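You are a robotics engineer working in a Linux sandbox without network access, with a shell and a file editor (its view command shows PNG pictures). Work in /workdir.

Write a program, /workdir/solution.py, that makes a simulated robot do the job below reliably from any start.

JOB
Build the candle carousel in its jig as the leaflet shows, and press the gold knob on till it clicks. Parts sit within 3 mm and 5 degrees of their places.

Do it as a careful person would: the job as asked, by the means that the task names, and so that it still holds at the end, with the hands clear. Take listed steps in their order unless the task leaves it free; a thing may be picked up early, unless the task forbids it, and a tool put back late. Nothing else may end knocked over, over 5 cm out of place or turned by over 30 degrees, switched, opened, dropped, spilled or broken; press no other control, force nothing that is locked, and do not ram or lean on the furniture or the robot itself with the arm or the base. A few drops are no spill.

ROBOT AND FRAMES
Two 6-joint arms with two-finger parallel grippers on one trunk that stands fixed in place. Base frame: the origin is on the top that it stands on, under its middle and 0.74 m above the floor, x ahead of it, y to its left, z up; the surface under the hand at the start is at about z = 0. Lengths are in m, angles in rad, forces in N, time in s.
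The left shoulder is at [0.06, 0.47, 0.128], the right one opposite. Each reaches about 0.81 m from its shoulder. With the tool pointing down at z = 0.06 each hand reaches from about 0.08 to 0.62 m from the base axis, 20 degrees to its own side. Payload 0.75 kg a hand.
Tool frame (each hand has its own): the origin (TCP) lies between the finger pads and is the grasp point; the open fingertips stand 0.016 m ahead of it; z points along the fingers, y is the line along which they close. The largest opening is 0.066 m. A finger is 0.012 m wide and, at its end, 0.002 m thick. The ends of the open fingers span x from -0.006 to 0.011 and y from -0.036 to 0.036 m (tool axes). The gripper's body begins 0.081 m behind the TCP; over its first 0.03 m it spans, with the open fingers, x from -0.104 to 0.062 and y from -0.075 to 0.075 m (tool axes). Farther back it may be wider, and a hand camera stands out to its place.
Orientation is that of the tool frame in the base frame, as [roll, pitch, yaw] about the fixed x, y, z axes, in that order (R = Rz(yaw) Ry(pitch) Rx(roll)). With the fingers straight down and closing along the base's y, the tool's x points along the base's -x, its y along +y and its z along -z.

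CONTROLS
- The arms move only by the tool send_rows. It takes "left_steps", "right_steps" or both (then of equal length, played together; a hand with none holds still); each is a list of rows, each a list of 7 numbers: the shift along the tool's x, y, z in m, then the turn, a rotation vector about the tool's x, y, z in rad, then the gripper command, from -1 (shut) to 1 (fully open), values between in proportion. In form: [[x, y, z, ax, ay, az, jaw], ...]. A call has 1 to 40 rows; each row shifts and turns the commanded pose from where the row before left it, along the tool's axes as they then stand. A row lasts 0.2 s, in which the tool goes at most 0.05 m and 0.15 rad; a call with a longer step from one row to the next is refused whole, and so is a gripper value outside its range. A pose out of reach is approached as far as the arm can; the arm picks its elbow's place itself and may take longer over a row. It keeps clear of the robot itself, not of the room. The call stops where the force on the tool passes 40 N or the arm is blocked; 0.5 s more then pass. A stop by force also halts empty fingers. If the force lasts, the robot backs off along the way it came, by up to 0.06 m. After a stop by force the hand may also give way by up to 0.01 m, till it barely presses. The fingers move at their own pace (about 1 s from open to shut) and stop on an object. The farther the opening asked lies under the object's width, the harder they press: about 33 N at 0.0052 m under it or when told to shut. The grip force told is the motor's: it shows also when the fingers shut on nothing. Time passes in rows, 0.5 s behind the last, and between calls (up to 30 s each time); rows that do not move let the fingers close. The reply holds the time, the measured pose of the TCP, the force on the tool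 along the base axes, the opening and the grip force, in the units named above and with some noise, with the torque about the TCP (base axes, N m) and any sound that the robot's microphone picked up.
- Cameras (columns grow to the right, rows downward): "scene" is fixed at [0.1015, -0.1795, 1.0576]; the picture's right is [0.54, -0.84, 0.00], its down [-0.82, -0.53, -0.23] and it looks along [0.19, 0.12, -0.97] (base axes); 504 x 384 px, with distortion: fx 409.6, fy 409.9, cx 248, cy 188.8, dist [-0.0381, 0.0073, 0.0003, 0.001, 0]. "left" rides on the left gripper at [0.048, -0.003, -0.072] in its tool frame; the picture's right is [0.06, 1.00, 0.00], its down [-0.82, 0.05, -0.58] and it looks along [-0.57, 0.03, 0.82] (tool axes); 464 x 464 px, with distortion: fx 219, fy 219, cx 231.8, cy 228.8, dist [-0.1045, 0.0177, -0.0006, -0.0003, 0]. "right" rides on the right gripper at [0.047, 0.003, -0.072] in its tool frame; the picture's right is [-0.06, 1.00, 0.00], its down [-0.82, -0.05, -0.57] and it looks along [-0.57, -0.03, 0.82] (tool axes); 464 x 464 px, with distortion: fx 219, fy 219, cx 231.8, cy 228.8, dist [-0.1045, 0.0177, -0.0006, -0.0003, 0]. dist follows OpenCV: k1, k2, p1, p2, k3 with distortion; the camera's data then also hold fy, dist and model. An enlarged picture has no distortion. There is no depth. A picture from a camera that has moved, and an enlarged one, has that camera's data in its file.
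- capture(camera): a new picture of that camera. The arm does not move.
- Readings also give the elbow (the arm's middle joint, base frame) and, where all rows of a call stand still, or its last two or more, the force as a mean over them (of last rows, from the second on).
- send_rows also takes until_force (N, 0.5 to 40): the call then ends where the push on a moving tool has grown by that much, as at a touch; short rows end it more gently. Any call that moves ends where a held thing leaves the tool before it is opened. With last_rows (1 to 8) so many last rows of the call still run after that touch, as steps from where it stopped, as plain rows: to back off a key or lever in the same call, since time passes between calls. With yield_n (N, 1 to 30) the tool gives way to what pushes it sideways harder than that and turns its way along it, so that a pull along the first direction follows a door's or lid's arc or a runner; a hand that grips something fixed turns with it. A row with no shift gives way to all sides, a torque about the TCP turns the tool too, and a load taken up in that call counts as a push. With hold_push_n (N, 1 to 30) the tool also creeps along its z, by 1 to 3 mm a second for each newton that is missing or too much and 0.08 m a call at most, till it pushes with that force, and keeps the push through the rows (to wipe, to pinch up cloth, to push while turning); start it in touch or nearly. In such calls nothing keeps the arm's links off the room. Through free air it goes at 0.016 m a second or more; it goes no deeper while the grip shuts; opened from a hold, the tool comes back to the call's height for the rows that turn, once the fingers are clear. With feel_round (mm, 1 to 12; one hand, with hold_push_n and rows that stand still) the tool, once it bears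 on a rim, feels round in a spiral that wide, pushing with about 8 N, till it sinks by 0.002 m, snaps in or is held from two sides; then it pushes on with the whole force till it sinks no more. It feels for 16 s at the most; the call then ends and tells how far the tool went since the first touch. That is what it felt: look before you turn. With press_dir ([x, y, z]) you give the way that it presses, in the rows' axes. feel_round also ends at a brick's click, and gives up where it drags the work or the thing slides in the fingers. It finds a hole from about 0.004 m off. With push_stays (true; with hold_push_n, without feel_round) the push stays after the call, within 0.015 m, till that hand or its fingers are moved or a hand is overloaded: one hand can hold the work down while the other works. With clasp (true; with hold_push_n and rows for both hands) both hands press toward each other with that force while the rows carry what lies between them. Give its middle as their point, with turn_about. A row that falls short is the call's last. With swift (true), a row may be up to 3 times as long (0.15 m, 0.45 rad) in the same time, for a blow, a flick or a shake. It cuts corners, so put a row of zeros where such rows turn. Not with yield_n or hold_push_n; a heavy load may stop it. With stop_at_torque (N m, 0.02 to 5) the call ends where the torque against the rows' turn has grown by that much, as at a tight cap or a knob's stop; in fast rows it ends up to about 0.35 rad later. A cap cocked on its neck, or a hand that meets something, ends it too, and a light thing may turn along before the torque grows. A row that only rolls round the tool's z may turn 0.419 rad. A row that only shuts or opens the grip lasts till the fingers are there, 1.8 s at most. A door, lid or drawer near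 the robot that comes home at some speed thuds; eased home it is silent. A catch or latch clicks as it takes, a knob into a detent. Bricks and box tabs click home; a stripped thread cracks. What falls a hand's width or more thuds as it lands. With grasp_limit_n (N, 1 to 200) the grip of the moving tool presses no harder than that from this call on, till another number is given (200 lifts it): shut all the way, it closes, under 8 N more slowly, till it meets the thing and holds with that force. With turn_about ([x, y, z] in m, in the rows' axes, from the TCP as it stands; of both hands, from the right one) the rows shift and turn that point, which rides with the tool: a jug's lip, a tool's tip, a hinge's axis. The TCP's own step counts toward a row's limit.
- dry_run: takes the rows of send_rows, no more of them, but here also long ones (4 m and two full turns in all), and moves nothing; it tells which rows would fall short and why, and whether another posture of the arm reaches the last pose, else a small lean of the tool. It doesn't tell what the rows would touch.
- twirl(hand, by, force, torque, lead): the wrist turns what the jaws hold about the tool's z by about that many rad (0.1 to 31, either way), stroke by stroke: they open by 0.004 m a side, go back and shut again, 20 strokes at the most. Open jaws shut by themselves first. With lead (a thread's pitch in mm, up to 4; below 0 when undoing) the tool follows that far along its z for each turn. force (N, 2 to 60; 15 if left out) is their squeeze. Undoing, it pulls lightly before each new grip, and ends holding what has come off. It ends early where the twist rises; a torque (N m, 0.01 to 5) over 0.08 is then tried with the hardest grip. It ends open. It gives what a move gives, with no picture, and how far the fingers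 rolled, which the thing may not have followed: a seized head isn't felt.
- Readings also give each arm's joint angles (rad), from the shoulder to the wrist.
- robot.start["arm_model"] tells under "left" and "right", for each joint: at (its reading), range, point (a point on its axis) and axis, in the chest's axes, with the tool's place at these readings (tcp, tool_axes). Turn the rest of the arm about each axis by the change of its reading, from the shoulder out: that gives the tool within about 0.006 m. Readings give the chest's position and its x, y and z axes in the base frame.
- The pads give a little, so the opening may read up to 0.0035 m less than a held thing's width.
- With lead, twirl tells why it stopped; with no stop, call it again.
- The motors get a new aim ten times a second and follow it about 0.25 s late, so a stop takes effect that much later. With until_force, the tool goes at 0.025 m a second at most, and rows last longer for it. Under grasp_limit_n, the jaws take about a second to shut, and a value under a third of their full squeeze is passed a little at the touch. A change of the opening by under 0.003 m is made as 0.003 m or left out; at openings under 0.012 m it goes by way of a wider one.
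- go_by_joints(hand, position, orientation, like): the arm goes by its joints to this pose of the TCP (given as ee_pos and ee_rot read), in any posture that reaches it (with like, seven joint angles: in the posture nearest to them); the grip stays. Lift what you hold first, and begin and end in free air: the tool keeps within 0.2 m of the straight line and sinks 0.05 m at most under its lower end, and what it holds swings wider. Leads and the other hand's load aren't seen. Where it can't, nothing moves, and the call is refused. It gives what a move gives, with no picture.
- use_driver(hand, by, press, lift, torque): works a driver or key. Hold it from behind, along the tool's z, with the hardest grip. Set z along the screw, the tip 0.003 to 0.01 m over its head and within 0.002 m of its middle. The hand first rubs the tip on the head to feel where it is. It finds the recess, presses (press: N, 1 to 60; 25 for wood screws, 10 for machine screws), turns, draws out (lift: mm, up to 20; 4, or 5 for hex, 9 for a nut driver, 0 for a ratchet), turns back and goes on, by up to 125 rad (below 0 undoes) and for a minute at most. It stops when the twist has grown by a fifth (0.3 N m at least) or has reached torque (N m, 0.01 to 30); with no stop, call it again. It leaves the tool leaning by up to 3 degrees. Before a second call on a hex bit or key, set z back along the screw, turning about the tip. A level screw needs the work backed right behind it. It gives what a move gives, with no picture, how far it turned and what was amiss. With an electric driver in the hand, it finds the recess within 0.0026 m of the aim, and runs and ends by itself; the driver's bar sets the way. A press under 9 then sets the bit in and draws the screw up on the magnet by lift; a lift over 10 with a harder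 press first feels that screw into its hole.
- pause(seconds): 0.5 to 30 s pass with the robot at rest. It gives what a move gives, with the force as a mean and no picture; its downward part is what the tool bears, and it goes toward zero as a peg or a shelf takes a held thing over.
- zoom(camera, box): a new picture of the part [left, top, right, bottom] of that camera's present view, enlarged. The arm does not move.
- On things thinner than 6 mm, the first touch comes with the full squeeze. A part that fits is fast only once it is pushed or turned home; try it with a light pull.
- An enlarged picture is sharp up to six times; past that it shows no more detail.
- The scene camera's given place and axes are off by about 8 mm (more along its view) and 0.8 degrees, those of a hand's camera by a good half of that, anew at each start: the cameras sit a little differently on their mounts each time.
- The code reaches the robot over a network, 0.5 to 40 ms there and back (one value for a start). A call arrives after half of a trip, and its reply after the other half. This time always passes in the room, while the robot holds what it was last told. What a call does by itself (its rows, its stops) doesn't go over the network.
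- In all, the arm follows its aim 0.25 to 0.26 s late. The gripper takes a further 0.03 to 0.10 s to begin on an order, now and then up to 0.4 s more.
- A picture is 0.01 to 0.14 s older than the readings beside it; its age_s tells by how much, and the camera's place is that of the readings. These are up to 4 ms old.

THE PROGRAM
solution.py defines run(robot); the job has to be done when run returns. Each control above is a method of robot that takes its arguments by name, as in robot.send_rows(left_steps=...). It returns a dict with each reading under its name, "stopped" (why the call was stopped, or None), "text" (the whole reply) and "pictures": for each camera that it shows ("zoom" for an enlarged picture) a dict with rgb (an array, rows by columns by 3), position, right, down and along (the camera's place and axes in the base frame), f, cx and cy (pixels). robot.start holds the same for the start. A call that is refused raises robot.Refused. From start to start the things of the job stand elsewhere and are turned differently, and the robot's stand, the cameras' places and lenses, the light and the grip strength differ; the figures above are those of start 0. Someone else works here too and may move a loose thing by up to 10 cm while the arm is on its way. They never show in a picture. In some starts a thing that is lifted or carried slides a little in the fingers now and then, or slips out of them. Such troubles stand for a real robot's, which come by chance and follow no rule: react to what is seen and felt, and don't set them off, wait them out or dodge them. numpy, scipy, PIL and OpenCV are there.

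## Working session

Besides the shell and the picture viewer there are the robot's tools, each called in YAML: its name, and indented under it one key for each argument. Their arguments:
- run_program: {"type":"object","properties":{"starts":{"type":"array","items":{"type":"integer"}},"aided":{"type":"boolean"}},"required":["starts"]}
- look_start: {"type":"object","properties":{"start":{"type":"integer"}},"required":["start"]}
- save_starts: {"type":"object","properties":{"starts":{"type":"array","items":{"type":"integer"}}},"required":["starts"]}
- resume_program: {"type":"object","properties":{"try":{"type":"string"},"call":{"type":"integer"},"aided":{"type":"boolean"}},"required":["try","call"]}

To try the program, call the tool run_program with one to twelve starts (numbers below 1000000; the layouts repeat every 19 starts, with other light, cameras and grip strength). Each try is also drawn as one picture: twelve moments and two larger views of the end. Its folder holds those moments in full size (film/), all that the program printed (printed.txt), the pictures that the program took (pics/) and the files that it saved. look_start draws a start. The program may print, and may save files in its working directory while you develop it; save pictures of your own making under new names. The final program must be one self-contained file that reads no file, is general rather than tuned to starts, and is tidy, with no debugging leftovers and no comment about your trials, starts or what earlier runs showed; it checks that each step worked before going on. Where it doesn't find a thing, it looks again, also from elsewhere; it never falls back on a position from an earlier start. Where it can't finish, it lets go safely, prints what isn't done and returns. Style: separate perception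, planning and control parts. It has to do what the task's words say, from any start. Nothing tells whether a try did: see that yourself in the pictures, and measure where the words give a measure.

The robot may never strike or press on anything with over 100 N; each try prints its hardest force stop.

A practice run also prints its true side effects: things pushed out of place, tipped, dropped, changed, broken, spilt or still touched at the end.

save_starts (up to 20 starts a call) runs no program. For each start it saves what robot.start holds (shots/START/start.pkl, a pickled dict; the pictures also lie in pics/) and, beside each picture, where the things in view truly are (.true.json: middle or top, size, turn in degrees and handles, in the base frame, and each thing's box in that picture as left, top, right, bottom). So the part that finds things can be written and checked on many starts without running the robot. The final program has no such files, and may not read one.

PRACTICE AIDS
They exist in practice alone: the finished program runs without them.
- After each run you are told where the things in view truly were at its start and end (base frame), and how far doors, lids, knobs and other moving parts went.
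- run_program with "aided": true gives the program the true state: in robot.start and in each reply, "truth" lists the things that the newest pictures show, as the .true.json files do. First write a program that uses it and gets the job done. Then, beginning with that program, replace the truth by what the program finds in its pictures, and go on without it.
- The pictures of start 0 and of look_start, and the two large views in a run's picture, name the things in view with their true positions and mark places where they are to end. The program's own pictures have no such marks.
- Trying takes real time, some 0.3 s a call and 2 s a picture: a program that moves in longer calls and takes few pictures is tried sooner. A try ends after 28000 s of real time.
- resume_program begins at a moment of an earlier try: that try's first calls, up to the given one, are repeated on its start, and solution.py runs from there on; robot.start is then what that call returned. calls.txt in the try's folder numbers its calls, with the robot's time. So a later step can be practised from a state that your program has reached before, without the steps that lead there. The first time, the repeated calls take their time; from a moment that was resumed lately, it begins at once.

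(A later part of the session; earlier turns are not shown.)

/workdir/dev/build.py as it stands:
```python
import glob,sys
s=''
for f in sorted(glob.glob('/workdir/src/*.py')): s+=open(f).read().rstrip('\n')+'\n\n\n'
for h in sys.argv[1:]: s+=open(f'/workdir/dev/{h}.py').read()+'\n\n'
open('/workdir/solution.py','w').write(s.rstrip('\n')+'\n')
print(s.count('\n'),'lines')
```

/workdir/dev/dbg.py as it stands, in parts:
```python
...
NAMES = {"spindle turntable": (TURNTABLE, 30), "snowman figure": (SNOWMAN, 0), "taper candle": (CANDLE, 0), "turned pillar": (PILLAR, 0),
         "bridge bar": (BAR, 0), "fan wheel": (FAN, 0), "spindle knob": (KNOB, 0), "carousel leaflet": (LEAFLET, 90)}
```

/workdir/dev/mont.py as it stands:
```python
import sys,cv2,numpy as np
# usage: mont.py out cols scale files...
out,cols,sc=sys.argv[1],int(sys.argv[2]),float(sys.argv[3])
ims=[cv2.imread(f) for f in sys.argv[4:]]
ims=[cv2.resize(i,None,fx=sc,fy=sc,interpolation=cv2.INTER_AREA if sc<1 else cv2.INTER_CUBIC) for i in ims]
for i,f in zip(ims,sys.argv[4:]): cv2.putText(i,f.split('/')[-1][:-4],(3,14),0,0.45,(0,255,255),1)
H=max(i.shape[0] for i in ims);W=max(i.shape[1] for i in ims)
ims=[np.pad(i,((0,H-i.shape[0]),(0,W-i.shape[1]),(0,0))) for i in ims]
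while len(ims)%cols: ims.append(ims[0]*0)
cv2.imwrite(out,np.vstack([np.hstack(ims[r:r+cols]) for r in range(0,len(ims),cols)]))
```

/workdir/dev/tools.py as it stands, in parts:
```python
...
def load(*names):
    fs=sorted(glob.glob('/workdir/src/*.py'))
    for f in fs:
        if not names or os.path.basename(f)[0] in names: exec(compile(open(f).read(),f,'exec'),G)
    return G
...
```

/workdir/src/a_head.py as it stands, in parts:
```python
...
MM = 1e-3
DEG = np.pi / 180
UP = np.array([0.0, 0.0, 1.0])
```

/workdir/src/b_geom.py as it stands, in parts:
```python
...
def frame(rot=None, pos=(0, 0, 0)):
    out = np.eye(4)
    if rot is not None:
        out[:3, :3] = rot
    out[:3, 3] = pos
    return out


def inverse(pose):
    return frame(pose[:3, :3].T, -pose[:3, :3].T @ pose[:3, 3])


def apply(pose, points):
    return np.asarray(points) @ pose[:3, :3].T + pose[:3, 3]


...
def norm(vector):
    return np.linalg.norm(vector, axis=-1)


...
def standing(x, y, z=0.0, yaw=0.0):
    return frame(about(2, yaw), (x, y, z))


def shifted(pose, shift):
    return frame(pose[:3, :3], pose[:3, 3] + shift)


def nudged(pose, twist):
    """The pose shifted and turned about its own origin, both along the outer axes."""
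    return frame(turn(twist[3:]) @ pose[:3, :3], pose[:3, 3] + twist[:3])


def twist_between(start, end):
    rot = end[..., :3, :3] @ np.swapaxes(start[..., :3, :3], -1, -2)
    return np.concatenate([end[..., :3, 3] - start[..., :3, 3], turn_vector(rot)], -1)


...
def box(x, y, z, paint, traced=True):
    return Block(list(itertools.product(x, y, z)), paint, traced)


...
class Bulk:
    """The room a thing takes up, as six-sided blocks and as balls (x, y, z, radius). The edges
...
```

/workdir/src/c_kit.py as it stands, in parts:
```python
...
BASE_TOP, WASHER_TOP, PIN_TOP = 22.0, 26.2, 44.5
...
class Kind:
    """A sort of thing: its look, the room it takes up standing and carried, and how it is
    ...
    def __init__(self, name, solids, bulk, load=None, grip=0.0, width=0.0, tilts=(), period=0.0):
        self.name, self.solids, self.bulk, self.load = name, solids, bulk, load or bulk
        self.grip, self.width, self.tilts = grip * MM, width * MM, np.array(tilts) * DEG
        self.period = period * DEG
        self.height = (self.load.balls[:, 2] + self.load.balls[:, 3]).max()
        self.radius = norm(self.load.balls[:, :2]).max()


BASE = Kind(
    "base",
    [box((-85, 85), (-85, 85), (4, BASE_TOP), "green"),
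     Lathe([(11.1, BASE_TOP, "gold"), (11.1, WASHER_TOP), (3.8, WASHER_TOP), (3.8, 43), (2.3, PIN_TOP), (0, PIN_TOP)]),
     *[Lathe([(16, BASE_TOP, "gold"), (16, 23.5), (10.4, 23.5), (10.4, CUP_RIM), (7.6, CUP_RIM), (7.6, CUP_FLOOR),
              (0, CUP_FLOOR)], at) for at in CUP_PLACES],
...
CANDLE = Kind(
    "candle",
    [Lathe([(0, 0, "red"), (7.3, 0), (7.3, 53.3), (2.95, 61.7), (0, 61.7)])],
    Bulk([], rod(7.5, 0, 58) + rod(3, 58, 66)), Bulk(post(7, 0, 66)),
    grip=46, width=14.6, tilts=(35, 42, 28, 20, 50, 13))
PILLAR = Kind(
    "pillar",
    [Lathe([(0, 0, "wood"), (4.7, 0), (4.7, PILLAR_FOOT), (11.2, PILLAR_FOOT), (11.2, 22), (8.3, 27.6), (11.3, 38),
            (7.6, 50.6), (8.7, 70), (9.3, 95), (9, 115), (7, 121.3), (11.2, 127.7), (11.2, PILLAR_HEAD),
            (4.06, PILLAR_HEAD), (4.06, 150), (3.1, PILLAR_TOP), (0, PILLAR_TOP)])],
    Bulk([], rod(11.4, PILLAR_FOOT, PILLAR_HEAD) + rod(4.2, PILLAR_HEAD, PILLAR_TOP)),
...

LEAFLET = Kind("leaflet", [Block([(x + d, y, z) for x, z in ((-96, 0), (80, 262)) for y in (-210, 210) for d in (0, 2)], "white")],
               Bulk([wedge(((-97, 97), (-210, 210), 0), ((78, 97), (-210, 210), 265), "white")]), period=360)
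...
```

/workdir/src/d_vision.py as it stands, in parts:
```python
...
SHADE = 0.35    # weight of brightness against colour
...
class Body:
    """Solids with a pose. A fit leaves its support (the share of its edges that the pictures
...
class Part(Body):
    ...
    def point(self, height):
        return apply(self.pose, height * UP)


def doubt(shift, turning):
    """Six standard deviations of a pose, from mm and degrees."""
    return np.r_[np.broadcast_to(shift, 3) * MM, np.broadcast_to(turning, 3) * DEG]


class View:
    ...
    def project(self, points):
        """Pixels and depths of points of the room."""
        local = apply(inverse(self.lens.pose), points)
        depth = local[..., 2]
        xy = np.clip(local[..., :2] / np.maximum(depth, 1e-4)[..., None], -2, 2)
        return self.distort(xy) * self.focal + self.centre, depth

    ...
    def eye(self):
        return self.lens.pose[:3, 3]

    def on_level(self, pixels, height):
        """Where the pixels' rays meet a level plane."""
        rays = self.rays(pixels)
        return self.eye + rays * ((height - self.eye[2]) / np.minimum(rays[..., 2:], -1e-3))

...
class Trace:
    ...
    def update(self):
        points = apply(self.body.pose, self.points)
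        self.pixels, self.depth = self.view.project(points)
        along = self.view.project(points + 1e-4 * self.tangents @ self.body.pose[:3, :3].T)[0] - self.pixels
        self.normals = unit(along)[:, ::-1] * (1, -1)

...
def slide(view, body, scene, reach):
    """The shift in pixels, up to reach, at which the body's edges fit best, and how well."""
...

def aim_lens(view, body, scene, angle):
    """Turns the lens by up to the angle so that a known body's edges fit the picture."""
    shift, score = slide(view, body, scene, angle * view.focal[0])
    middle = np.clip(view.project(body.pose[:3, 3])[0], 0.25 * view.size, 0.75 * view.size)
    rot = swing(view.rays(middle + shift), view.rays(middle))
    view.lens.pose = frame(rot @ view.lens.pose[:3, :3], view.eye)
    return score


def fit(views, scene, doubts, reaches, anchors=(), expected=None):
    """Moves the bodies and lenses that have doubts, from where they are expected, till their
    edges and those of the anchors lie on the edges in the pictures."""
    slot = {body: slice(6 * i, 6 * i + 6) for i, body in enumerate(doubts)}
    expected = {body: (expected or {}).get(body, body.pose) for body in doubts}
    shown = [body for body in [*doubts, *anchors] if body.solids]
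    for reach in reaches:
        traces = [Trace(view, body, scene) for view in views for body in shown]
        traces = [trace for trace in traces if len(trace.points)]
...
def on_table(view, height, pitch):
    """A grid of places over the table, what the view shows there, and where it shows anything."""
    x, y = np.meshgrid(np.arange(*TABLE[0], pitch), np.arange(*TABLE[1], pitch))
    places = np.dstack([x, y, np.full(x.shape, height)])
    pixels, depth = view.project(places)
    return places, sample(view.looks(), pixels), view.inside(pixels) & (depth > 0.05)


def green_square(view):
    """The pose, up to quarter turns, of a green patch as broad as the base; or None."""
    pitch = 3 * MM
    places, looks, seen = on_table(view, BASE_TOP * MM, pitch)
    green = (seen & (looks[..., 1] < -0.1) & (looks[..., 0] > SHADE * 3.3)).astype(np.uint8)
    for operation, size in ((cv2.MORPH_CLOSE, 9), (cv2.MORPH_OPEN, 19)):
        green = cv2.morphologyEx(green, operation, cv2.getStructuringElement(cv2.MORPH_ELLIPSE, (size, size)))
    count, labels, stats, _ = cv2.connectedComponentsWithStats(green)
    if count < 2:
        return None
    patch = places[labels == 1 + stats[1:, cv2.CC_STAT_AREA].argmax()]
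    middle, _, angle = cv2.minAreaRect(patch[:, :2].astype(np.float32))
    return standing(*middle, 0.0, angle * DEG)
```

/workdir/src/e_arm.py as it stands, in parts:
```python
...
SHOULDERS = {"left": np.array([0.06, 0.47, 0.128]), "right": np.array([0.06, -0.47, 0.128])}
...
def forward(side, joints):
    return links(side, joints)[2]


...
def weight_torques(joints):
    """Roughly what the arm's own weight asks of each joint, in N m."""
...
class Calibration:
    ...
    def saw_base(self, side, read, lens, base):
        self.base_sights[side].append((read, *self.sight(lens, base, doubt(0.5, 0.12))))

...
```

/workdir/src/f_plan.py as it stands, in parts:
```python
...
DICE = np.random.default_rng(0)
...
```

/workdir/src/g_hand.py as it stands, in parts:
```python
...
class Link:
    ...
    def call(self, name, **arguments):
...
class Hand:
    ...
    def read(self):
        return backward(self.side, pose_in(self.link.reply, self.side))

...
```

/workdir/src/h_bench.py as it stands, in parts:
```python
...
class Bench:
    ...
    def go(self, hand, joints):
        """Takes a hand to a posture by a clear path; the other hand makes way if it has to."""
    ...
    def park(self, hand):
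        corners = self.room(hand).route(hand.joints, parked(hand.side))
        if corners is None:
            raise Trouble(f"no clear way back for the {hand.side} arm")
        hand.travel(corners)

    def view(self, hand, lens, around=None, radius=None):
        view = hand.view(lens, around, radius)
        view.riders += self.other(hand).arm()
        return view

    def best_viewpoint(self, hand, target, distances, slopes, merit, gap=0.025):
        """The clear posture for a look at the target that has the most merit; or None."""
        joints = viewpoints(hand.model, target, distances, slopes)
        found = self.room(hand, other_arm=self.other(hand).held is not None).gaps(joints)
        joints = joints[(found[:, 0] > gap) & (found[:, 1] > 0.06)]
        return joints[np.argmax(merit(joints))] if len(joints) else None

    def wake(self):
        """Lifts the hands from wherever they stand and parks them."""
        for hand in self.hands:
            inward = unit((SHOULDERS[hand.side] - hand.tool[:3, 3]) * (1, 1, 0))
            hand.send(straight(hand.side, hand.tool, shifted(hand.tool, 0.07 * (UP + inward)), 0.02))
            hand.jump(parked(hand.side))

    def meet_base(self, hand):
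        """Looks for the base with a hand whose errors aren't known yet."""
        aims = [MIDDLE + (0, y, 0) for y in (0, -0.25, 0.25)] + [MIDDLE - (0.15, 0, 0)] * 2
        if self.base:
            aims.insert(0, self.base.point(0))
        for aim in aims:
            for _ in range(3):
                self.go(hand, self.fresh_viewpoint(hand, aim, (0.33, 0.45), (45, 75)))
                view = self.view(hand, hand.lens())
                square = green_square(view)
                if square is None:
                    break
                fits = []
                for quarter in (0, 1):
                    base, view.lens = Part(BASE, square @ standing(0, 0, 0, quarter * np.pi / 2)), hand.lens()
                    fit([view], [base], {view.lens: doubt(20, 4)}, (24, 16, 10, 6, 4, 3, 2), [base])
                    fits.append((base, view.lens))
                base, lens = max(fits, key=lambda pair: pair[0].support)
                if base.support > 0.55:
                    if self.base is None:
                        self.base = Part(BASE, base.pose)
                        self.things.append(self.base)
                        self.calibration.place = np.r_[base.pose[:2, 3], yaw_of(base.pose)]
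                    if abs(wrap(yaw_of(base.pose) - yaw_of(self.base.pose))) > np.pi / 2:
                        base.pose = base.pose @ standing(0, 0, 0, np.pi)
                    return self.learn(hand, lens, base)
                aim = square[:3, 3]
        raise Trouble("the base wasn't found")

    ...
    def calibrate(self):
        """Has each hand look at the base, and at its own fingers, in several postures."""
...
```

run_program:
  starts: [0,4]

```text
start 0: the program crashed; ended at 62 s after 30 calls; force stops 0; side effects: none; picture: runs/009_start0/film.png
truly, at the start (base frame, m): spindle turntable middle [0.285, 0.243, 0.089], turned -144.0 degrees; snowman figure middle [0.509, 0.026, 0.028], turned -11.0 degrees; snowman figure middle [0.475, -0.105, 0.028], turned -14.0 degrees; snowman figure middle [0.263, 0.069, 0.028], turned -56.0 degrees; taper candle middle [0.46, -0.272, 0.038], turned -90.0 degrees; taper candle middle [0.46, -0.327, 0.038], turned -90.0 degrees; taper candle middle [0.46, -0.382, 0.038], turned -90.0 degrees; taper candle middle [0.46, -0.437, 0.038], turned -90.0 degrees; turned pillar middle [0.385, 0.093, 0.082], turned -90.0 degrees; turned pillar middle [0.385, 0.027, 0.082], turned -90.0 degrees; bridge bar middle [0.448, 0.226, 0.006], turned 49.0 degrees; fan wheel middle [0.161, -0.322, 0.013], turned -86.0 degrees; spindle knob middle [0.154, -0.149, 0.018], turned 63.0 degrees; carousel base middle [0.33, -0.13, 0.024], turned -90.0 degrees; ball knob middle [0.352, 0.335, 0.01], turned 0.0 degrees; ball knob middle [0.296, 0.335, 0.01], turned 0.0 degrees
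truly, at the end (base frame, m): spindle turntable middle [0.226, 0.222, 0.089], turned -144.0 degrees; snowman figure middle [0.509, 0.026, 0.028], turned -11.0 degrees; snowman figure middle [0.475, -0.105, 0.028], turned -14.0 degrees; snowman figure middle [0.263, 0.069, 0.028], turned -56.0 degrees; taper candle middle [0.46, -0.272, 0.038], turned -90.0 degrees; taper candle middle [0.46, -0.327, 0.038], turned -90.0 degrees; taper candle middle [0.46, -0.382, 0.038], turned -90.0 degrees; taper candle middle [0.46, -0.437, 0.038], turned -90.0 degrees; turned pillar middle [0.385, 0.093, 0.082], turned -90.0 degrees; turned pillar middle [0.385, 0.027, 0.082], turned -90.0 degrees; bridge bar middle [0.448, 0.226, 0.006], turned 49.0 degrees; fan wheel middle [0.161, -0.322, 0.013], turned -86.0 degrees; spindle knob middle [0.154, -0.149, 0.018], turned 63.0 degrees; carousel base middle [0.33, -0.13, 0.024], turned -90.0 degrees; ball knob middle [0.352, 0.335, 0.01], turned 0.0 degrees; ball knob middle [0.408, 0.335, 0.01], turned 0.0 degrees
  fit 1 meet_base: lens 0.22 [ 3.63 -3.18 -7.58 -0.56  1.02  0.78]; base 0.22
  fit 2 meet_base: lens 0.25 [ 6.16  4.75  2.1  -0.25 -1.43 -2.42]; base 0.25
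  fit 3 meet_base: lens 0.21 [-1.65  7.11 12.33 -0.15  0.99  0.83]; base 0.21
  fit 4 meet_base: lens 0.22 [ 1.1   6.9  12.73 -0.29  1.77  1.17]; base 0.22
  fit 5 meet_base: lens 0.22 [ 3.19  7.92  7.52 -0.73  0.82 -0.58]; base 0.22
  fit 6 meet_base: lens 0.23 [ 1.97  0.79 13.22  0.86  0.72 -0.37]; base 0.23
  fit 7 meet_base: lens 0.23 [-5.2   2.82 14.73  0.48  0.12 -0.02]; base 0.23
  fit 8 meet_base: lens 0.23 [-10.78   0.61  17.5    0.68  -0.13   1.19]; base 0.23
  fit 9 meet_base: lens 0.21 [ 10.3  -11.7   -1.07   1.41   1.29  -0.66]; base 0.21
  fit 10 meet_base: lens 0.19 [ 6.04 -8.67  2.27  1.33  0.93 -0.1 ]; base 0.19
  fit 11 meet_base: lens 0.21 [-0.38 -3.7  20.    1.75  1.38  0.39]; base 0.21
  fit 12 meet_base: lens 0.20 [-0.06 -3.54 20.34  1.73  1.49  0.45]; base 0.20
  fit 13 meet_base: lens 0.17 [-6.46  6.87  4.96 -1.55 -1.5   3.65]; base 0.17
  fit 14 meet_base: lens 0.30 [-5.04 10.42  0.09 -1.43 -0.77  5.39]; base 0.30
  fit 15 meet_base: lens 0.16 [ 1.15  7.25  0.49 -1.64  0.94  1.3 ]; base 0.16
  fit 16 meet_base: lens 0.17 [ 0.98 10.31 -8.57 -2.96  0.23  0.31]; base 0.17
  fit 17 meet_base: lens 0.16 [11.86  1.55 10.46  0.58  2.08 -1.43]; base 0.16
  fit 18 meet_base: lens 0.23 [-11.14   6.13   8.62  -0.19  -1.07  -0.2 ]; base 0.23
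  fit 19 meet_base: lens 0.18 [-3.58 15.98  1.87 -2.15 -1.3  -1.41]; base 0.18
  fit 20 meet_base: lens 0.21 [ 8.31  9.67  5.96 -0.94  0.94 -1.59]; base 0.21
  fit 21 meet_base: lens 0.21 [-2.18 -3.77 18.48  1.15  1.5   2.05]; base 0.21
  fit 22 meet_base: lens 0.21 [-3.29  4.07 18.33  0.2   1.04  0.87]; base 0.21
  fit 23 meet_base: lens 0.22 [-6.41  1.92 -1.2  -0.92  0.26  2.16]; base 0.22
  fit 24 meet_base: lens 0.23 [-4.75  2.97 -1.11 -1.12  0.63  2.11]; base 0.23
Traceback (most recent call last):
  File "solution.py", line 1321, in run
    b.wake(); b.calibrate()
              ~~~~~~~~~~~^^
  File "solution.py", line 1262, in calibrate
    self.meet_base(hand)
    ~~~~~~~~~~~~~~^^^^^^
  File "solution.py", line 1225, in meet_base
    raise Trouble("the base wasn't found")
<run_path>.Trouble: the base wasn't found

start 4: the program crashed; ended at 57 s after 30 calls; force stops 0; side effects: none; picture: runs/009_start4/film.png
truly, at the start (base frame, m): spindle turntable middle [0.111, -0.172, 0.089], turned -161.0 degrees; snowman figure middle [0.263, 0.14, 0.028], turned -45.0 degrees; snowman figure middle [0.295, 0.089, 0.028], turned -119.0 degrees; snowman figure middle [0.089, -0.064, 0.028], turned 42.0 degrees; taper candle middle [0.46, -0.322, 0.038], turned -90.0 degrees; taper candle middle [0.46, -0.377, 0.038], turned -90.0 degrees; taper candle middle [0.46, -0.432, 0.038], turned -90.0 degrees; taper candle middle [0.46, -0.487, 0.038], turned -90.0 degrees; turned pillar middle [0.385, 0.043, 0.082], turned -90.0 degrees; turned pillar middle [0.385, -0.023, 0.082], turned -90.0 degrees; bridge bar middle [0.506, -0.155, 0.006], turned -64.0 degrees; fan wheel middle [0.298, -0.491, 0.013], turned -100.0 degrees; spindle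 knob middle [0.197, -0.27, 0.018], turned 63.0 degrees; carousel base middle [0.33, -0.18, 0.024], turned -90.0 degrees; ball knob middle [0.296, 0.285, 0.01], turned 0.0 degrees; ball knob middle [0.24, 0.285, 0.01], turned 0.0 degrees
truly, at the end (base frame, m): spindle turntable middle [0.111, -0.172, 0.089], turned -161.0 degrees; snowman figure middle [0.263, 0.14, 0.028], turned -45.0 degrees; snowman figure middle [0.295, 0.089, 0.028], turned -119.0 degrees; snowman figure middle [0.089, -0.064, 0.028], turned 42.0 degrees; taper candle middle [0.46, -0.322, 0.038], turned -90.0 degrees; taper candle middle [0.46, -0.377, 0.038], turned -90.0 degrees; taper candle middle [0.46, -0.432, 0.038], turned -90.0 degrees; taper candle middle [0.46, -0.487, 0.038], turned -90.0 degrees; turned pillar middle [0.385, 0.043, 0.082], turned -90.0 degrees; turned pillar middle [0.385, -0.023, 0.082], turned -90.0 degrees; bridge bar middle [0.506, -0.155, 0.006], turned -64.0 degrees; fan wheel middle [0.298, -0.491, 0.013], turned -100.0 degrees; spindle knob middle [0.197, -0.27, 0.018], turned 63.0 degrees; carousel base middle [0.33, -0.18, 0.024], turned -90.0 degrees; carousel leaflet middle [0.679, -0.18, 0.133], turned -90.0 degrees; ball knob middle [0.352, 0.285, 0.01], turned 0.0 degrees
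  fit 1 meet_base: lens 0.25 [ 0.94  7.48  9.93 -0.5   2.34  2.61]; base 0.25
  fit 2 meet_base: lens 0.25 [-0.68  5.4   2.36 -0.83  1.94  2.64]; base 0.25
  fit 3 meet_base: lens 0.21 [ 1.81 14.73 11.17 -1.07 -0.15 -1.36]; base 0.21
  fit 4 meet_base: lens 0.21 [-12.21  16.46  29.23   1.4   -1.67  -0.88]; base 0.21
  fit 5 meet_base: lens 0.21 [-0.34 -6.62 25.82  2.7   0.6  -0.66]; base 0.21
  fit 6 meet_base: lens 0.19 [ 4.09  4.99 13.83 -0.07  1.91 -0.17]; base 0.19
  fit 7 meet_base: lens 0.15 [ 4.53  4.54  0.88 -1.11 -0.93 -1.36]; base 0.15
  fit 8 meet_base: lens 0.16 [-5.06  2.81 31.04  2.1   0.58  1.78]; base 0.16
  fit 9 meet_base: lens 0.19 [-2.35  0.43 16.85  1.11  0.02 -0.78]; base 0.19
  fit 10 meet_base: lens 0.20 [-8.72 13.52  0.64 -1.62 -1.25 -0.56]; base 0.20
  fit 11 meet_base: lens 0.15 [-0.86  7.63 19.37  0.07 -1.09 -1.01]; base 0.15
  fit 12 meet_base: lens 0.19 [-1.16  3.62 25.7   1.26 -1.1  -1.09]; base 0.19
  fit 13 meet_base: lens 0.13 [-10.25   3.36   2.09  -1.04  -0.15  -1.56]; base 0.13
  fit 14 meet_base: lens 0.15 [ -0.36 -10.42  -6.39  -0.07  -0.79  -4.06]; base 0.15
  fit 15 meet_base: lens 0.16 [-5.78 10.36 27.46  0.9  -2.1  -2.07]; base 0.16
  fit 16 meet_base: lens 0.15 [ 4.85  8.42 14.79  0.92 -0.99 -3.93]; base 0.15
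  fit 17 meet_base: lens 0.23 [-1.84  1.81 11.56  0.43 -0.36  0.12]; base 0.23
  fit 18 meet_base: lens 0.21 [-7.13  7.01 21.94 -0.15  0.9   1.62]; base 0.21
  fit 19 meet_base: lens 0.08 [-3.63 -1.74  1.97 -0.69 -0.55  1.78]; base 0.08
  fit 20 meet_base: lens 0.13 [-4.59 19.21 14.9  -0.95  0.74  1.94]; base 0.13
  fit 21 meet_base: lens 0.18 [-1.73  6.67  8.16 -0.45  0.34 -0.66]; base 0.18
  fit 22 meet_base: lens 0.18 [-2.77  6.82 12.62  0.07  0.38 -0.99]; base 0.18
  fit 23 meet_base: lens 0.14 [ 5.22  0.06 20.56  1.33  0.14 -1.85]; base 0.14
  fit 24 meet_base: lens 0.16 [ 2.21  1.35 17.5   0.89 -0.12 -1.89]; base 0.16
Traceback (most recent call last):
  File "solution.py", line 1321, in run
    b.wake(); b.calibrate()
              ~~~~~~~~~~~^^
  File "solution.py", line 1262, in calibrate
    self.meet_base(hand)
    ~~~~~~~~~~~~~~^^^^^^
  File "solution.py", line 1225, in meet_base
    raise Trouble("the base wasn't found")
<run_path>.Trouble: the base wasn't found
```

```bash
cd /workdir; python3 dev/mont.py out/m.png 3 1 runs/009_start0/fit00[13].jpg runs/009_start4/fit003.jpg
```

```text
(no output)
```

View /workdir/out/m.png

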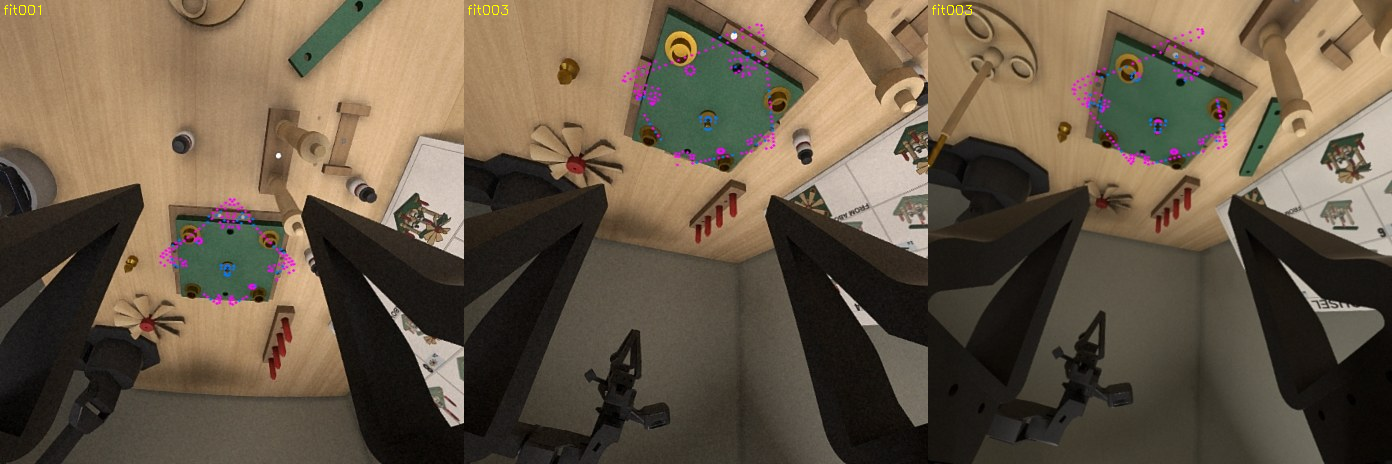

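```bash
cd /workdir; python3 - <<'E'
s=open('src/d_vision.py').read()
a=s.index("def green_square(")
s=s[:a]+'''def green_patch(view):
    """The middle of the largest green patch that is broad enough for the base; or None."""
    places, looks, seen = on_table(view, BASE_TOP * MM, 3 * MM)
    green = (seen & (looks[..., 1] < -0.1) & (looks[..., 0] > SHADE * 3.3)).astype(np.uint8)
    for operation, size in ((cv2.MORPH_CLOSE, 9), (cv2.MORPH_OPEN, 19)):
        green = cv2.morphologyEx(green, operation, cv2.getStructuringElement(cv2.MORPH_ELLIPSE, (size, size)))
    count, labels, stats, _ = cv2.connectedComponentsWithStats(green)
    if count < 2:
        return None
    return places[labels == 1 + stats[1:, cv2.CC_STAT_AREA].argmax()].mean(0) * (1, 1, 0)


def best_place(view, kind, poses, scene, reach):
    """Of the given poses, each slid over the table by up to reach metres, the one whose edges
    fit the view best; with its score."""
    found = []
    for pose in poses:
        middle = apply(pose, kind.centre)
        pixel, depth = view.project(middle)
        shift, score = slide(view, Part(kind, pose), scene, reach / max(depth, 0.05) * view.focal[0])
        found.append((shifted(pose, view.on_level(pixel + shift, middle[2]) - middle), score))
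    return max(found, key=lambda pair: pair[1])


def fit_base(view, middle):
    """Fits the view's lens, which may be far off, to a base that stands near the middle."""
    given, fits = view.lens.pose, []
    pose = best_place(view, BASE, [standing(*middle, yaw) for yaw in np.arange(0, 90, 9) * DEG], [], 0.04)[0]
    for quarter in (0, 1):
        base, view.lens = Part(BASE, pose @ standing(0, 0, 0, quarter * np.pi / 2)), Body([], given)
        fit([view], [base], {view.lens: doubt(20, 4)}, (14, 10, 6, 4, 3, 2), [base])
        fits.append((base, view.lens))
    return max(fits, key=lambda pair: pair[0].support)
'''
a=s.index("def aim_lens(");b=s.index("def fit(")
s=s[:a]+s[b:]
open('src/d_vision.py','w').write(s)
s=open('src/h_bench.py').read()
a=s.index("                square = green_square(view)");b=s.index("                if base.support > 0.55:")
s=s[:a]+'''                aim = green_patch(view)
                if aim is None:
                    break
                base, lens = fit_base(view, aim)
'''+s[b:]
s=s.replace("                aim = square[:3, 3]\n","")
open('src/h_bench.py','w').write(s)
s=open('src/c_kit.py').read()
s=s.replace("        self.radius = norm","        self.centre = self.height / 2 * UP\n        self.radius = norm")
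open('src/c_kit.py','w').write(s)
E
python3 dev/build.py dbg x1; python3 -c "import solution"
```

```text
1335 lines
```

run_program:
  starts: [4]

```text
start 4: the program ran to its end; ended at 77 s after 47 calls; force stops 0; side effects: none; picture: runs/010_start4/film.png
truly, at the start (base frame, m): spindle turntable middle [0.111, -0.172, 0.089], turned -161.0 degrees; snowman figure middle [0.263, 0.14, 0.028], turned -45.0 degrees; snowman figure middle [0.295, 0.089, 0.028], turned -119.0 degrees; snowman figure middle [0.089, -0.064, 0.028], turned 42.0 degrees; taper candle middle [0.46, -0.322, 0.038], turned -90.0 degrees; taper candle middle [0.46, -0.377, 0.038], turned -90.0 degrees; taper candle middle [0.46, -0.432, 0.038], turned -90.0 degrees; taper candle middle [0.46, -0.487, 0.038], turned -90.0 degrees; turned pillar middle [0.385, 0.043, 0.082], turned -90.0 degrees; turned pillar middle [0.385, -0.023, 0.082], turned -90.0 degrees; bridge bar middle [0.506, -0.155, 0.006], turned -64.0 degrees; fan wheel middle [0.298, -0.491, 0.013], turned -100.0 degrees; spindle knob middle [0.197, -0.27, 0.018], turned 63.0 degrees; carousel base middle [0.33, -0.18, 0.024], turned -90.0 degrees; ball knob middle [0.296, 0.285, 0.01], turned 0.0 degrees; ball knob middle [0.24, 0.285, 0.01], turned 0.0 degrees
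truly, at the end (base frame, m): spindle turntable middle [0.111, -0.172, 0.089], turned -161.0 degrees; snowman figure middle [0.263, 0.14, 0.028], turned -45.0 degrees; snowman figure middle [0.295, 0.089, 0.028], turned -119.0 degrees; snowman figure middle [0.089, -0.064, 0.028], turned 42.0 degrees; taper candle middle [0.46, -0.322, 0.038], turned -90.0 degrees; taper candle middle [0.46, -0.377, 0.038], turned -90.0 degrees; taper candle middle [0.46, -0.432, 0.038], turned -90.0 degrees; taper candle middle [0.46, -0.487, 0.038], turned -90.0 degrees; turned pillar middle [0.385, 0.043, 0.082], turned -90.0 degrees; turned pillar middle [0.385, -0.023, 0.082], turned -90.0 degrees; bridge bar middle [0.506, -0.155, 0.006], turned -64.0 degrees; fan wheel middle [0.298, -0.491, 0.013], turned -100.0 degrees; spindle knob middle [0.197, -0.27, 0.018], turned 63.0 degrees; square top frame middle [0.3, 0.41, 0.017], turned -90.0 degrees; tin roof middle [0.465, 0.41, 0.035], turned -90.0 degrees; ball knob middle [0.296, 0.285, 0.01], turned 0.0 degrees
 lens 0.90 [-0.64 -0.49 -0.41  0.44 -0.36 -0.18]; fingers 0.90
  fit 15 calibrate: lens 0.93 [ 0.11 -0.84  0.42  0.2   0.13 -0.  ]; base 0.93
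  fit 16 study_fingers: lens 0.42 [-0.02  0.18 -0.09 -0.03 -0.09 -0.35]; fingers 0.42
  fit 17 calibrate: lens 0.90 [ 0.17 -0.04 -0.5  -0.   -0.15  0.11]; base 0.90
  fit 18 study_fingers: lens 0.97 [ 0.2  -0.7  -0.16  0.38  0.09  0.  ]; fingers 0.97
  fit 19 calibrate: lens 0.95 [ 0.17 -0.63 -1.04  0.05 -0.03 -0.  ]; base 0.95
  fit 20 study_fingers: lens 0.82 [-0.27 -0.75  0.26  0.38  0.05  0.05]; fingers 0.82
  fit 21 calibrate: lens 0.95 [ 0.04 -0.59  0.14  0.19  0.07 -0.05]; base 0.95
77.5 49.60160708427429 [ 335.47 -180.52   -0.02]
[ 1.11 -0.06 -0.24 -2.88 -0.59  2.83] [ 0.   -0.1   1.84 13.84  4.67  0.  ] [-0.28 -0.94 -4.29 -0.35  0.22 -0.46]
[[-0.07  2.15 -1.35  1.34 -0.3  -1.88]
 [ 0.61  0.12  0.51 -0.1  -1.46  0.83]]
  f [-0.7  -0.23 -0.51 -0.08  0.48 -0.14] [-2.33 -0.44 -1.17 -0.04  0.42 -0.83]
  f [ 0.07 -0.52 -0.68 -0.29  0.17 -0.12] [ 0.37 -1.47 -3.52 -2.06  1.33  1.55]
  f [-0.51  0.16  0.03  0.05  0.26 -0.  ] [-2.12  0.81  1.07 -0.02  0.92 -0.25]
  b [ 1.36  0.78 -0.94 -0.34  0.5  -0.04] [-1.01  0.47  0.84  0.03  1.85  0.58]
  b [ 0.59  0.57 -0.14 -0.11  0.07 -0.06] [-1.12  0.31  1.23 -0.05  1.02  0.16]
  b [ 1.12 -0.01  0.67 -0.22 -0.04  0.12] [-1.41  0.56  0.77  0.47  1.47 -0.92]
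  b [-0.47 -0.01 -0.97  0.06 -0.04 -0.16] [-0.75  0.75  0.51 -0.55  1.52  0.96]
  b [-1.49 -0.   -1.78 -0.06 -0.08 -0.16] [-0.75  0.28  1.31 -0.6   1.23  1.12]
  b [ 0.57  0.   -0.43 -0.24 -0.02  0.15] [-1.34  0.05  1.59  0.43  0.99 -0.73]
[-0.45  0.17 -0.58  0.51 -1.05  0.34] [-0.   -0.37  2.87  4.36  2.56 -0.  ] [ 4.13 -3.95 -2.84  0.11  0.07  0.52]
[[-2.46  2.09 -2.6   1.19  2.25 -2.63]
 [ 0.59 -0.01  0.9  -0.75 -0.92 -0.72]]
  f [-0.82 -0.4  -0.61 -0.21  0.64  0.  ] [-3.2  -1.6  -1.52 -0.7   1.64  1.72]
  f [-0.69 -0.04  0.05  0.02  0.42 -0.01] [-3.48 -0.32  0.99  0.15  2.51  0.03]
  f [ 0.29  0.48 -0.83  0.38  0.15 -0.08] [ 1.31  1.53 -3.41  3.03  1.61 -3.53]
  b [-1.01 -0.35  0.66 -0.01 -0.08 -0.01] [ 0.82  0.27  1.17 -0.06  1.61 -2.55]
  b [ 0.43 -1.01 -0.21  0.39  0.02  0.02] [ 0.8   0.15  1.36 -0.01  1.68 -0.43]
  b [-0.35  0.34 -0.05 -0.23 -0.24  0.07] [0.77 0.17 1.32 0.17 1.64 1.69]
  b [-0.15 -0.07 -0.75  0.17  0.05 -0.04] [ 0.37 -0.21  1.82  0.4   1.44 -1.32]
  b [0.31 0.28 0.58 0.05 0.11 0.02] [ 1.01 -0.37  1.93 -0.14  1.34  0.46]
  b [-0.36  0.19 -0.26 -0.24 -0.12  0.  ] [ 0.95  0.54  0.72 -0.09  1.98  2.38]
```

```bash
cd /workdir; python3 - <<'E'
s=open('src/c_kit.py').read()
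s=s.replace('''LEAFLET = Kind(''','''# The stretch of a rack around one of the parts that stand in it.
RACK = Kind("rack", [box((-33, 33), (-17, 17), (0, 20), "walnut")], Bulk([box((-33, 33), (-18, 18), (0, 21), "walnut")]))

LEAFLET = Kind(''')
open('src/c_kit.py','w').write(s)
E
cat >> dev/dbg.py <<'E'
import builtins
_log = open("log.txt", "w", buffering=1)
def print(*a, **k): builtins.print(*a, **k, file=_log)
def truth_parts(bench, truth):
    for t in truth:
        if t["name"] in NAMES:
            kind, dy = NAMES[t["name"]]
            p = Part(kind, standing(*t["centre"][:2], t["foot_top_z"][0], (t["yaw"] + dy) * DEG))
            if not any(o.kind is kind and norm(o.point(0) - p.point(0)) < .01 for o in bench.things):
                bench.things.append(p)
                if kind in (CANDLE, PILLAR): bench.things.append(Part(RACK, standing(*t["centre"][:2], 0, 90 * DEG)))
    bench.surveyed = True
def truth_of(reply):
    t = reply["truth"]
    return t["things"] if isinstance(t, dict) else t
E
cat > dev/x2.py <<'E'
def run(robot):
    b=Bench(robot); t=time.time(); D=[]
    try:
        b.wake(); b.calibrate()
        truth_parts(b,truth_of(b.link.call("capture",camera="scene")))
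        for hand in b.hands:
            for k in range(18):
                tg=b.base.point(0.0)+DICE.normal(0,.02,3)*(1,1,0)
                j=b.best_viewpoint(hand,tg,(.13,.4),(25,88),lambda j:DICE.uniform(size=len(j))+np.abs(j[:,3])*(k%2),gap=.04)
                hand.asked_opening=(.066,.04,.02)[k%3]
                b.go(hand,j); lens=hand.lens(); views=[b.view(hand,lens)]
                fit(views,b.things,{lens:doubt(6,2)},(10,6,4),[b.base])
                views.append(b.view(hand,lens,b.base.point(.02),.11))
                fit(views,b.things,{lens:doubt(6,2)},(5,3,2,2),[b.base])
                if b.base.support>.55: b.calibration.saw_base(hand.side,hand.read,lens,b.base.pose)
                D.append((hand.side,hand.read,hand.opening,views[0].pic,hand.view(lens,apply(hand.tool,(0,0,.008)),hand.opening/2+.02).pic if k<6 else None))
            b.park(hand)
    finally:
        c=b.calibration
        pickle.dump((c.base_sights,c.finger_sights,{s:m.given_mount for s,m in c.models.items()},c.place,D),open('cal.pkl','wb'))
E
python3 dev/build.py dbg x2; python3 -c "import solution"; rm -f log.txt
```

```text
1363 lines
```

run_program:
  starts: [4,2,9]
  aided: true

```text
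start 4: the program ran to its end; ended at 282 s after 172 calls; force stops 0; side effects: none; picture: runs/011_start4/film.png
truly, at the start (base frame, m): spindle turntable middle [0.111, -0.172, 0.089], turned -161.0 degrees; snowman figure middle [0.263, 0.14, 0.028], turned -45.0 degrees; snowman figure middle [0.295, 0.089, 0.028], turned -119.0 degrees; snowman figure middle [0.089, -0.064, 0.028], turned 42.0 degrees; taper candle middle [0.46, -0.322, 0.038], turned -90.0 degrees; taper candle middle [0.46, -0.377, 0.038], turned -90.0 degrees; taper candle middle [0.46, -0.432, 0.038], turned -90.0 degrees; taper candle middle [0.46, -0.487, 0.038], turned -90.0 degrees; turned pillar middle [0.385, 0.043, 0.082], turned -90.0 degrees; turned pillar middle [0.385, -0.023, 0.082], turned -90.0 degrees; bridge bar middle [0.506, -0.155, 0.006], turned -64.0 degrees; fan wheel middle [0.298, -0.491, 0.013], turned -100.0 degrees; spindle knob middle [0.197, -0.27, 0.018], turned 63.0 degrees; carousel base middle [0.33, -0.18, 0.024], turned -90.0 degrees; ball knob middle [0.296, 0.285, 0.01], turned 0.0 degrees; ball knob middle [0.24, 0.285, 0.01], turned 0.0 degrees
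truly, at the end (base frame, m): spindle turntable middle [0.111, -0.172, 0.089], turned -161.0 degrees; snowman figure middle [0.263, 0.14, 0.028], turned -45.0 degrees; snowman figure middle [0.295, 0.089, 0.028], turned -119.0 degrees; snowman figure middle [0.089, -0.064, 0.028], turned 42.0 degrees; taper candle middle [0.46, -0.322, 0.038], turned -90.0 degrees; taper candle middle [0.46, -0.377, 0.038], turned -90.0 degrees; taper candle middle [0.46, -0.432, 0.038], turned -90.0 degrees; taper candle middle [0.46, -0.487, 0.038], turned -90.0 degrees; turned pillar middle [0.385, 0.043, 0.082], turned -90.0 degrees; turned pillar middle [0.385, -0.023, 0.082], turned -90.0 degrees; bridge bar middle [0.506, -0.155, 0.006], turned -64.0 degrees; fan wheel middle [0.298, -0.491, 0.013], turned -100.0 degrees; spindle knob middle [0.197, -0.27, 0.018], turned 63.0 degrees; square top frame middle [0.3, 0.41, 0.017], turned -90.0 degrees; tin roof middle [0.465, 0.41, 0.035], turned -90.0 degrees; ball knob middle [0.352, 0.285, 0.01], turned 0.0 degrees

start 2: the program ran to its end; ended at 303 s after 174 calls; force stops 0; side effects: none; picture: runs/011_start2/film.png
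truly, at the start (base frame, m): spindle turntable middle [0.124, -0.016, 0.089], turned 31.0 degrees; snowman figure middle [0.282, 0.163, 0.028], turned 33.0 degrees; snowman figure middle [0.318, 0.252, 0.028], turned 74.0 degrees; snowman figure middle [0.182, 0.156, 0.028], turned 19.0 degrees; taper candle middle [0.46, -0.172, 0.038], turned -90.0 degrees; taper candle middle [0.46, -0.227, 0.038], turned -90.0 degrees; taper candle middle [0.46, -0.282, 0.038], turned -90.0 degrees; taper candle middle [0.46, -0.337, 0.038], turned -90.0 degrees; turned pillar middle [0.385, 0.193, 0.082], turned -90.0 degrees; turned pillar middle [0.385, 0.127, 0.082], turned -90.0 degrees; bridge bar middle [0.515, 0.222, 0.006], turned 115.0 degrees; fan wheel middle [0.283, -0.298, 0.013], turned -136.0 degrees; spindle knob middle [0.527, 0.003, 0.018], turned -47.0 degrees; carousel base middle [0.33, -0.03, 0.024], turned -90.0 degrees; carousel leaflet middle [0.679, -0.03, 0.133], turned -90.0 degrees; ball knob middle [0.352, 0.435, 0.01], turned 0.0 degrees
truly, at the end (base frame, m): spindle turntable middle [0.124, -0.016, 0.089], turned 31.0 degrees; snowman figure middle [0.282, 0.163, 0.028], turned 33.0 degrees; snowman figure middle [0.318, 0.252, 0.028], turned 74.0 degrees; snowman figure middle [0.182, 0.156, 0.028], turned 19.0 degrees; taper candle middle [0.46, -0.172, 0.038], turned -90.0 degrees; taper candle middle [0.46, -0.227, 0.038], turned -90.0 degrees; taper candle middle [0.46, -0.282, 0.038], turned -90.0 degrees; taper candle middle [0.46, -0.337, 0.038], turned -90.0 degrees; turned pillar middle [0.385, 0.193, 0.082], turned -90.0 degrees; turned pillar middle [0.385, 0.127, 0.082], turned -90.0 degrees; bridge bar middle [0.515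, 0.222, 0.006], turned 115.0 degrees; fan wheel middle [0.283, -0.298, 0.013], turned -136.0 degrees; spindle knob middle [0.527, 0.003, 0.018], turned -47.0 degrees; ball knob middle [0.352, 0.435, 0.01], turned 0.0 degrees; ball knob middle [0.296, 0.435, 0.01], turned 0.0 degrees; ball knob middle [0.408, 0.435, 0.01], turned 0.0 degrees

start 9: the program ran to its end; ended at 330 s after 172 calls; force stops 0; side effects: none; picture: runs/011_start9/film.png
truly, at the start (base frame, m): spindle turntable middle [0.279, 0.198, 0.089], turned 76.0 degrees; snowman figure middle [0.134, 0.191, 0.028], turned -109.0 degrees; snowman figure middle [0.12, 0.132, 0.028], turned -149.0 degrees; snowman figure middle [0.476, 0.009, 0.028], turned 158.0 degrees; taper candle middle [0.46, -0.122, 0.038], turned -90.0 degrees; taper candle middle [0.46, -0.177, 0.038], turned -90.0 degrees; taper candle middle [0.46, -0.232, 0.038], turned -90.0 degrees; taper candle middle [0.46, -0.287, 0.038], turned -90.0 degrees; turned pillar middle [0.385, 0.243, 0.082], turned -90.0 degrees; turned pillar middle [0.385, 0.177, 0.082], turned -90.0 degrees; bridge bar middle [0.476, 0.391, 0.006], turned -29.0 degrees; fan wheel middle [0.264, -0.221, 0.013], turned 29.0 degrees; spindle knob middle [0.434, 0.155, 0.018], turned 144.0 degrees; carousel base middle [0.33, 0.02, 0.024], turned -90.0 degrees; ball knob middle [0.352, 0.485, 0.01], turned 0.0 degrees; ball knob middle [0.408, 0.485, 0.01], turned 0.0 degrees
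truly, at the end (base frame, m): spindle turntable middle [0.279, 0.198, 0.089], turned 76.0 degrees; snowman figure middle [0.134, 0.191, 0.028], turned -109.0 degrees; snowman figure middle [0.12, 0.132, 0.028], turned -149.0 degrees; snowman figure middle [0.476, 0.009, 0.028], turned 158.0 degrees; taper candle middle [0.46, -0.122, 0.038], turned -90.0 degrees; taper candle middle [0.46, -0.177, 0.038], turned -90.0 degrees; taper candle middle [0.46, -0.232, 0.038], turned -90.0 degrees; taper candle middle [0.46, -0.287, 0.038], turned -90.0 degrees; turned pillar middle [0.385, 0.243, 0.082], turned -90.0 degrees; turned pillar middle [0.385, 0.177, 0.082], turned -90.0 degrees; bridge bar middle [0.476, 0.391, 0.006], turned -29.0 degrees; fan wheel middle [0.264, -0.221, 0.013], turned 29.0 degrees; spindle knob middle [0.434, 0.155, 0.018], turned 144.0 degrees; ball knob middle [0.296, 0.485, 0.01], turned 0.0 degrees; ball knob middle [0.352, 0.485, 0.01], turned 0.0 degrees; ball knob middle [0.24, 0.485, 0.01], turned 0.0 degrees
```

```bash
ls /workdir/runs
```

```text
002_start1
003_start0
004_start11
004_start18
005_start18
006_start18
007_start11
008_start18
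009_start0
009_start4
010_start4
011_start2
011_start4
011_start9
```

```bash
cd /workdir/dev; cat > u4.py <<'E'
from tools import *
globals().update(load())
from scipy.optimize import least_squares
YB={4:-.18,2:-.03,9:.02}
def lens(side,q,x,given,terms):
    T=weight_torques(q)
    qt=q+x[:6]+x[6:12]*T*terms['sag']+x[18:24]*np.tanh(T/terms['t0'])*terms['bl']+(x[24:30]*(q-q.mean(0)))*terms['gain']
    M=forward(side,qt)@given@nudged(np.eye(4),x[12:18])
    S=frame(pos=SHOULDERS[side])
    return S@nudged(np.eye(4),x[30:36]*terms['root'])@inverse(S)@M
SD=np.r_[np.full(6,.05),np.full(6,.01),doubt(6,1),np.full(6,.01),np.full(6,.02),doubt(3,.5)]
if __name__=='__main__':
  for st,yb in YB.items():
    bs,fs,given,place,D=pickle.load(open(f'../runs/011_start{st}/cal.pkl','rb')); print(st,place*(1e3,1e3,57))
    for side in bs:
        q,seen,W=map(np.array,zip(*bs[side])); B=standing(.33,yb,0,round(place[2]/np.pi)*np.pi)
        for name,tm in dict(none={},sag=dict(sag=1),bl=dict(sag=1,bl=1),gain=dict(sag=1,gain=1),root=dict(sag=1,root=1)).items():
            terms={**dict(sag=0,bl=0,gain=0,root=0,t0=.03),**tm}
            tw=lambda x:twist_between(seen,inverse(B)@lens(side,q,x,given[side],terms))
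            s=least_squares(lambda x:np.r_[np.einsum('nij,nj->ni',W,tw(x)).ravel(),x/SD],np.zeros(36),loss='soft_l1'); x=s.x
            ex={'none':x[:6]/DEG,'sag':np.r_[x[7:11]*1e3,x[12:18]/doubt(1,1)],'bl':np.r_[x[7:11]*1e3,x[19:23]*1e3],'gain':x[24:30]*1e3,'root':x[30:]/doubt(1,1)}[name]
            print(' ',side,len(q),name,round(s.cost,1),(tw(x)/doubt(1,1)).std(0),ex)
E
python3 u4.py
```

```text
4 [ 335.56 -180.69    0.  ]
  left 24 none 67.0 [0.88 0.7  1.24 0.09 0.09 0.1 ] [ 0.75 -0.32  0.49 -3.05 -0.82  1.94]
  left 24 sag 60.6 [0.87 0.78 0.96 0.11 0.09 0.09] [ 1.05 -0.21 -3.38  1.52 -0.87 -1.62 -6.21 -0.02  0.11  0.36]
  left 24 bl 60.3 [0.87 0.77 0.96 0.11 0.09 0.09] [ 1.03 -0.19 -2.11 -1.47 -0.46  0.35 -0.29  0.69]
  left 24 gain 58.2 [0.83 0.65 0.98 0.13 0.09 0.09] [ 3.09 -5.19 -1.33 -0.84  0.88 -0.28]
  left 24 root 19.4 [0.45 0.26 0.37 0.05 0.1  0.07] [-3.02  3.35  0.64 -0.47 -0.7   0.03]
  right 24 none 62.2 [0.8  0.68 0.76 0.12 0.09 0.06] [ 0.01 -0.49  0.69  0.58 -1.27  1.08]
  right 24 sag 47.0 [0.67 0.82 0.37 0.16 0.09 0.06] [ 1.25  2.26  1.59  1.41  4.19 -3.74 -3.38  0.28  0.18  0.18]
  right 24 bl 46.8 [0.66 0.83 0.37 0.15 0.09 0.06] [ 1.26  2.14  2.39 -1.9  -0.57  0.29 -0.14  0.71]
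  right 24 gain 33.9 [0.52 0.59 0.39 0.14 0.09 0.09] [ 7.11  0.56 -2.19 -1.46 -3.35  0.78]
  right 24 root 17.2 [0.44 0.29 0.33 0.08 0.1  0.05] [-3.45 -0.64  0.23 -0.04 -0.08 -0.01]
2 [325.72 -26.9    0.31]
  left 24 none 129.5 [1.1  1.54 1.1  0.16 0.25 0.11] [ 0.72  0.3  -0.44  0.11  2.37  4.13]
  left 24 sag 112.7 [1.28 1.68 0.8  0.2  0.21 0.1 ] [-1.11  0.38 -2.44  0.02 -0.13 -3.56 11.07  0.36 -0.08  0.31]
  left 24 bl 112.4 [1.29 1.68 0.8  0.2  0.21 0.1 ] [-1.11  0.41  1.13 -0.6   0.45 -0.37 -0.85  0.09]
  left 24 gain 100.2 [1.16 1.26 0.78 0.19 0.22 0.13] [-3.63 -0.91 10.22  1.57  8.36 -0.11]
  left 24 root 27.4 [0.33 0.41 0.43 0.08 0.1  0.08] [ 7.98  0.36  1.07  0.17 -0.22  0.  ]
  right 24 none 63.6 [0.76 0.72 0.43 0.19 0.21 0.07] [-1.93 -0.43  0.5   4.57  0.4   1.72]
  right 24 sag 60.3 [0.78 0.79 0.31 0.18 0.2  0.07] [  0.46  -0.17  -4.68  -5.07   0.05   0.35 -14.02   0.27  -0.21   0.07]
  right 24 bl 59.9 [0.79 0.81 0.31 0.17 0.2  0.07] [ 0.45  0.15 -0.71 -2.67 -0.38  0.33 -0.92 -0.62]
  right 24 gain 56.8 [0.75 0.69 0.33 0.18 0.2  0.06] [ 1.74  8.18 -2.57  1.75 -1.5   0.29]
  right 24 root 22.9 [0.37 0.41 0.33 0.09 0.1  0.06] [ 2.7  -3.52  0.84  0.26 -0.02 -0.04]
9 [333.33  22.26   0.37]
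  left 24 none 62.4 [0.63 0.52 0.94 0.16 0.16 0.08] [ 0.1  -0.15 -0.39 -0.24  0.45 -1.96]
  left 24 sag 49.1 [0.62 0.52 0.71 0.14 0.14 0.09] [ 0.94  7.72  3.14  3.42  3.35 -4.68  3.66 -0.3   0.11 -0.25]
  left 24 bl 48.7 [0.63 0.52 0.71 0.14 0.14 0.09] [ 0.93  7.53  6.07 -0.19 -0.33 -0.94 -0.69  0.66]
  left 24 gain 41.0 [0.59 0.46 0.72 0.13 0.13 0.08] [ -0.38 -12.42  -0.79   0.46   4.21   0.1 ]
  left 24 root 15.9 [0.37 0.5  0.27 0.09 0.1  0.05] [-0.27 -0.14 -0.37  0.03  0.6  -0.  ]
  right 24 none 94.9 [1.17 0.88 1.07 0.14 0.16 0.1 ] [ 0.15 -0.48  0.63  0.91 -1.7   1.72]
  right 24 sag 72.2 [1.27 0.98 0.44 0.16 0.15 0.1 ] [  1.64   0.97   3.49   4.02  -3.23   0.69 -10.24  -0.74  -0.15   0.2 ]
  right 24 bl 72.1 [1.27 0.97 0.44 0.16 0.15 0.1 ] [ 1.63  0.81  2.62  2.84 -0.63  0.36  0.28  0.28]
  right 24 gain 57.4 [0.87 0.7  0.39 0.16 0.17 0.15] [10.72  8.99 -1.06  1.17 -0.88  2.47]
  right 24 root 22.4 [0.33 0.52 0.24 0.09 0.11 0.07] [-4.99 -1.66 -0.73  0.09 -0.22 -0.  ]
```

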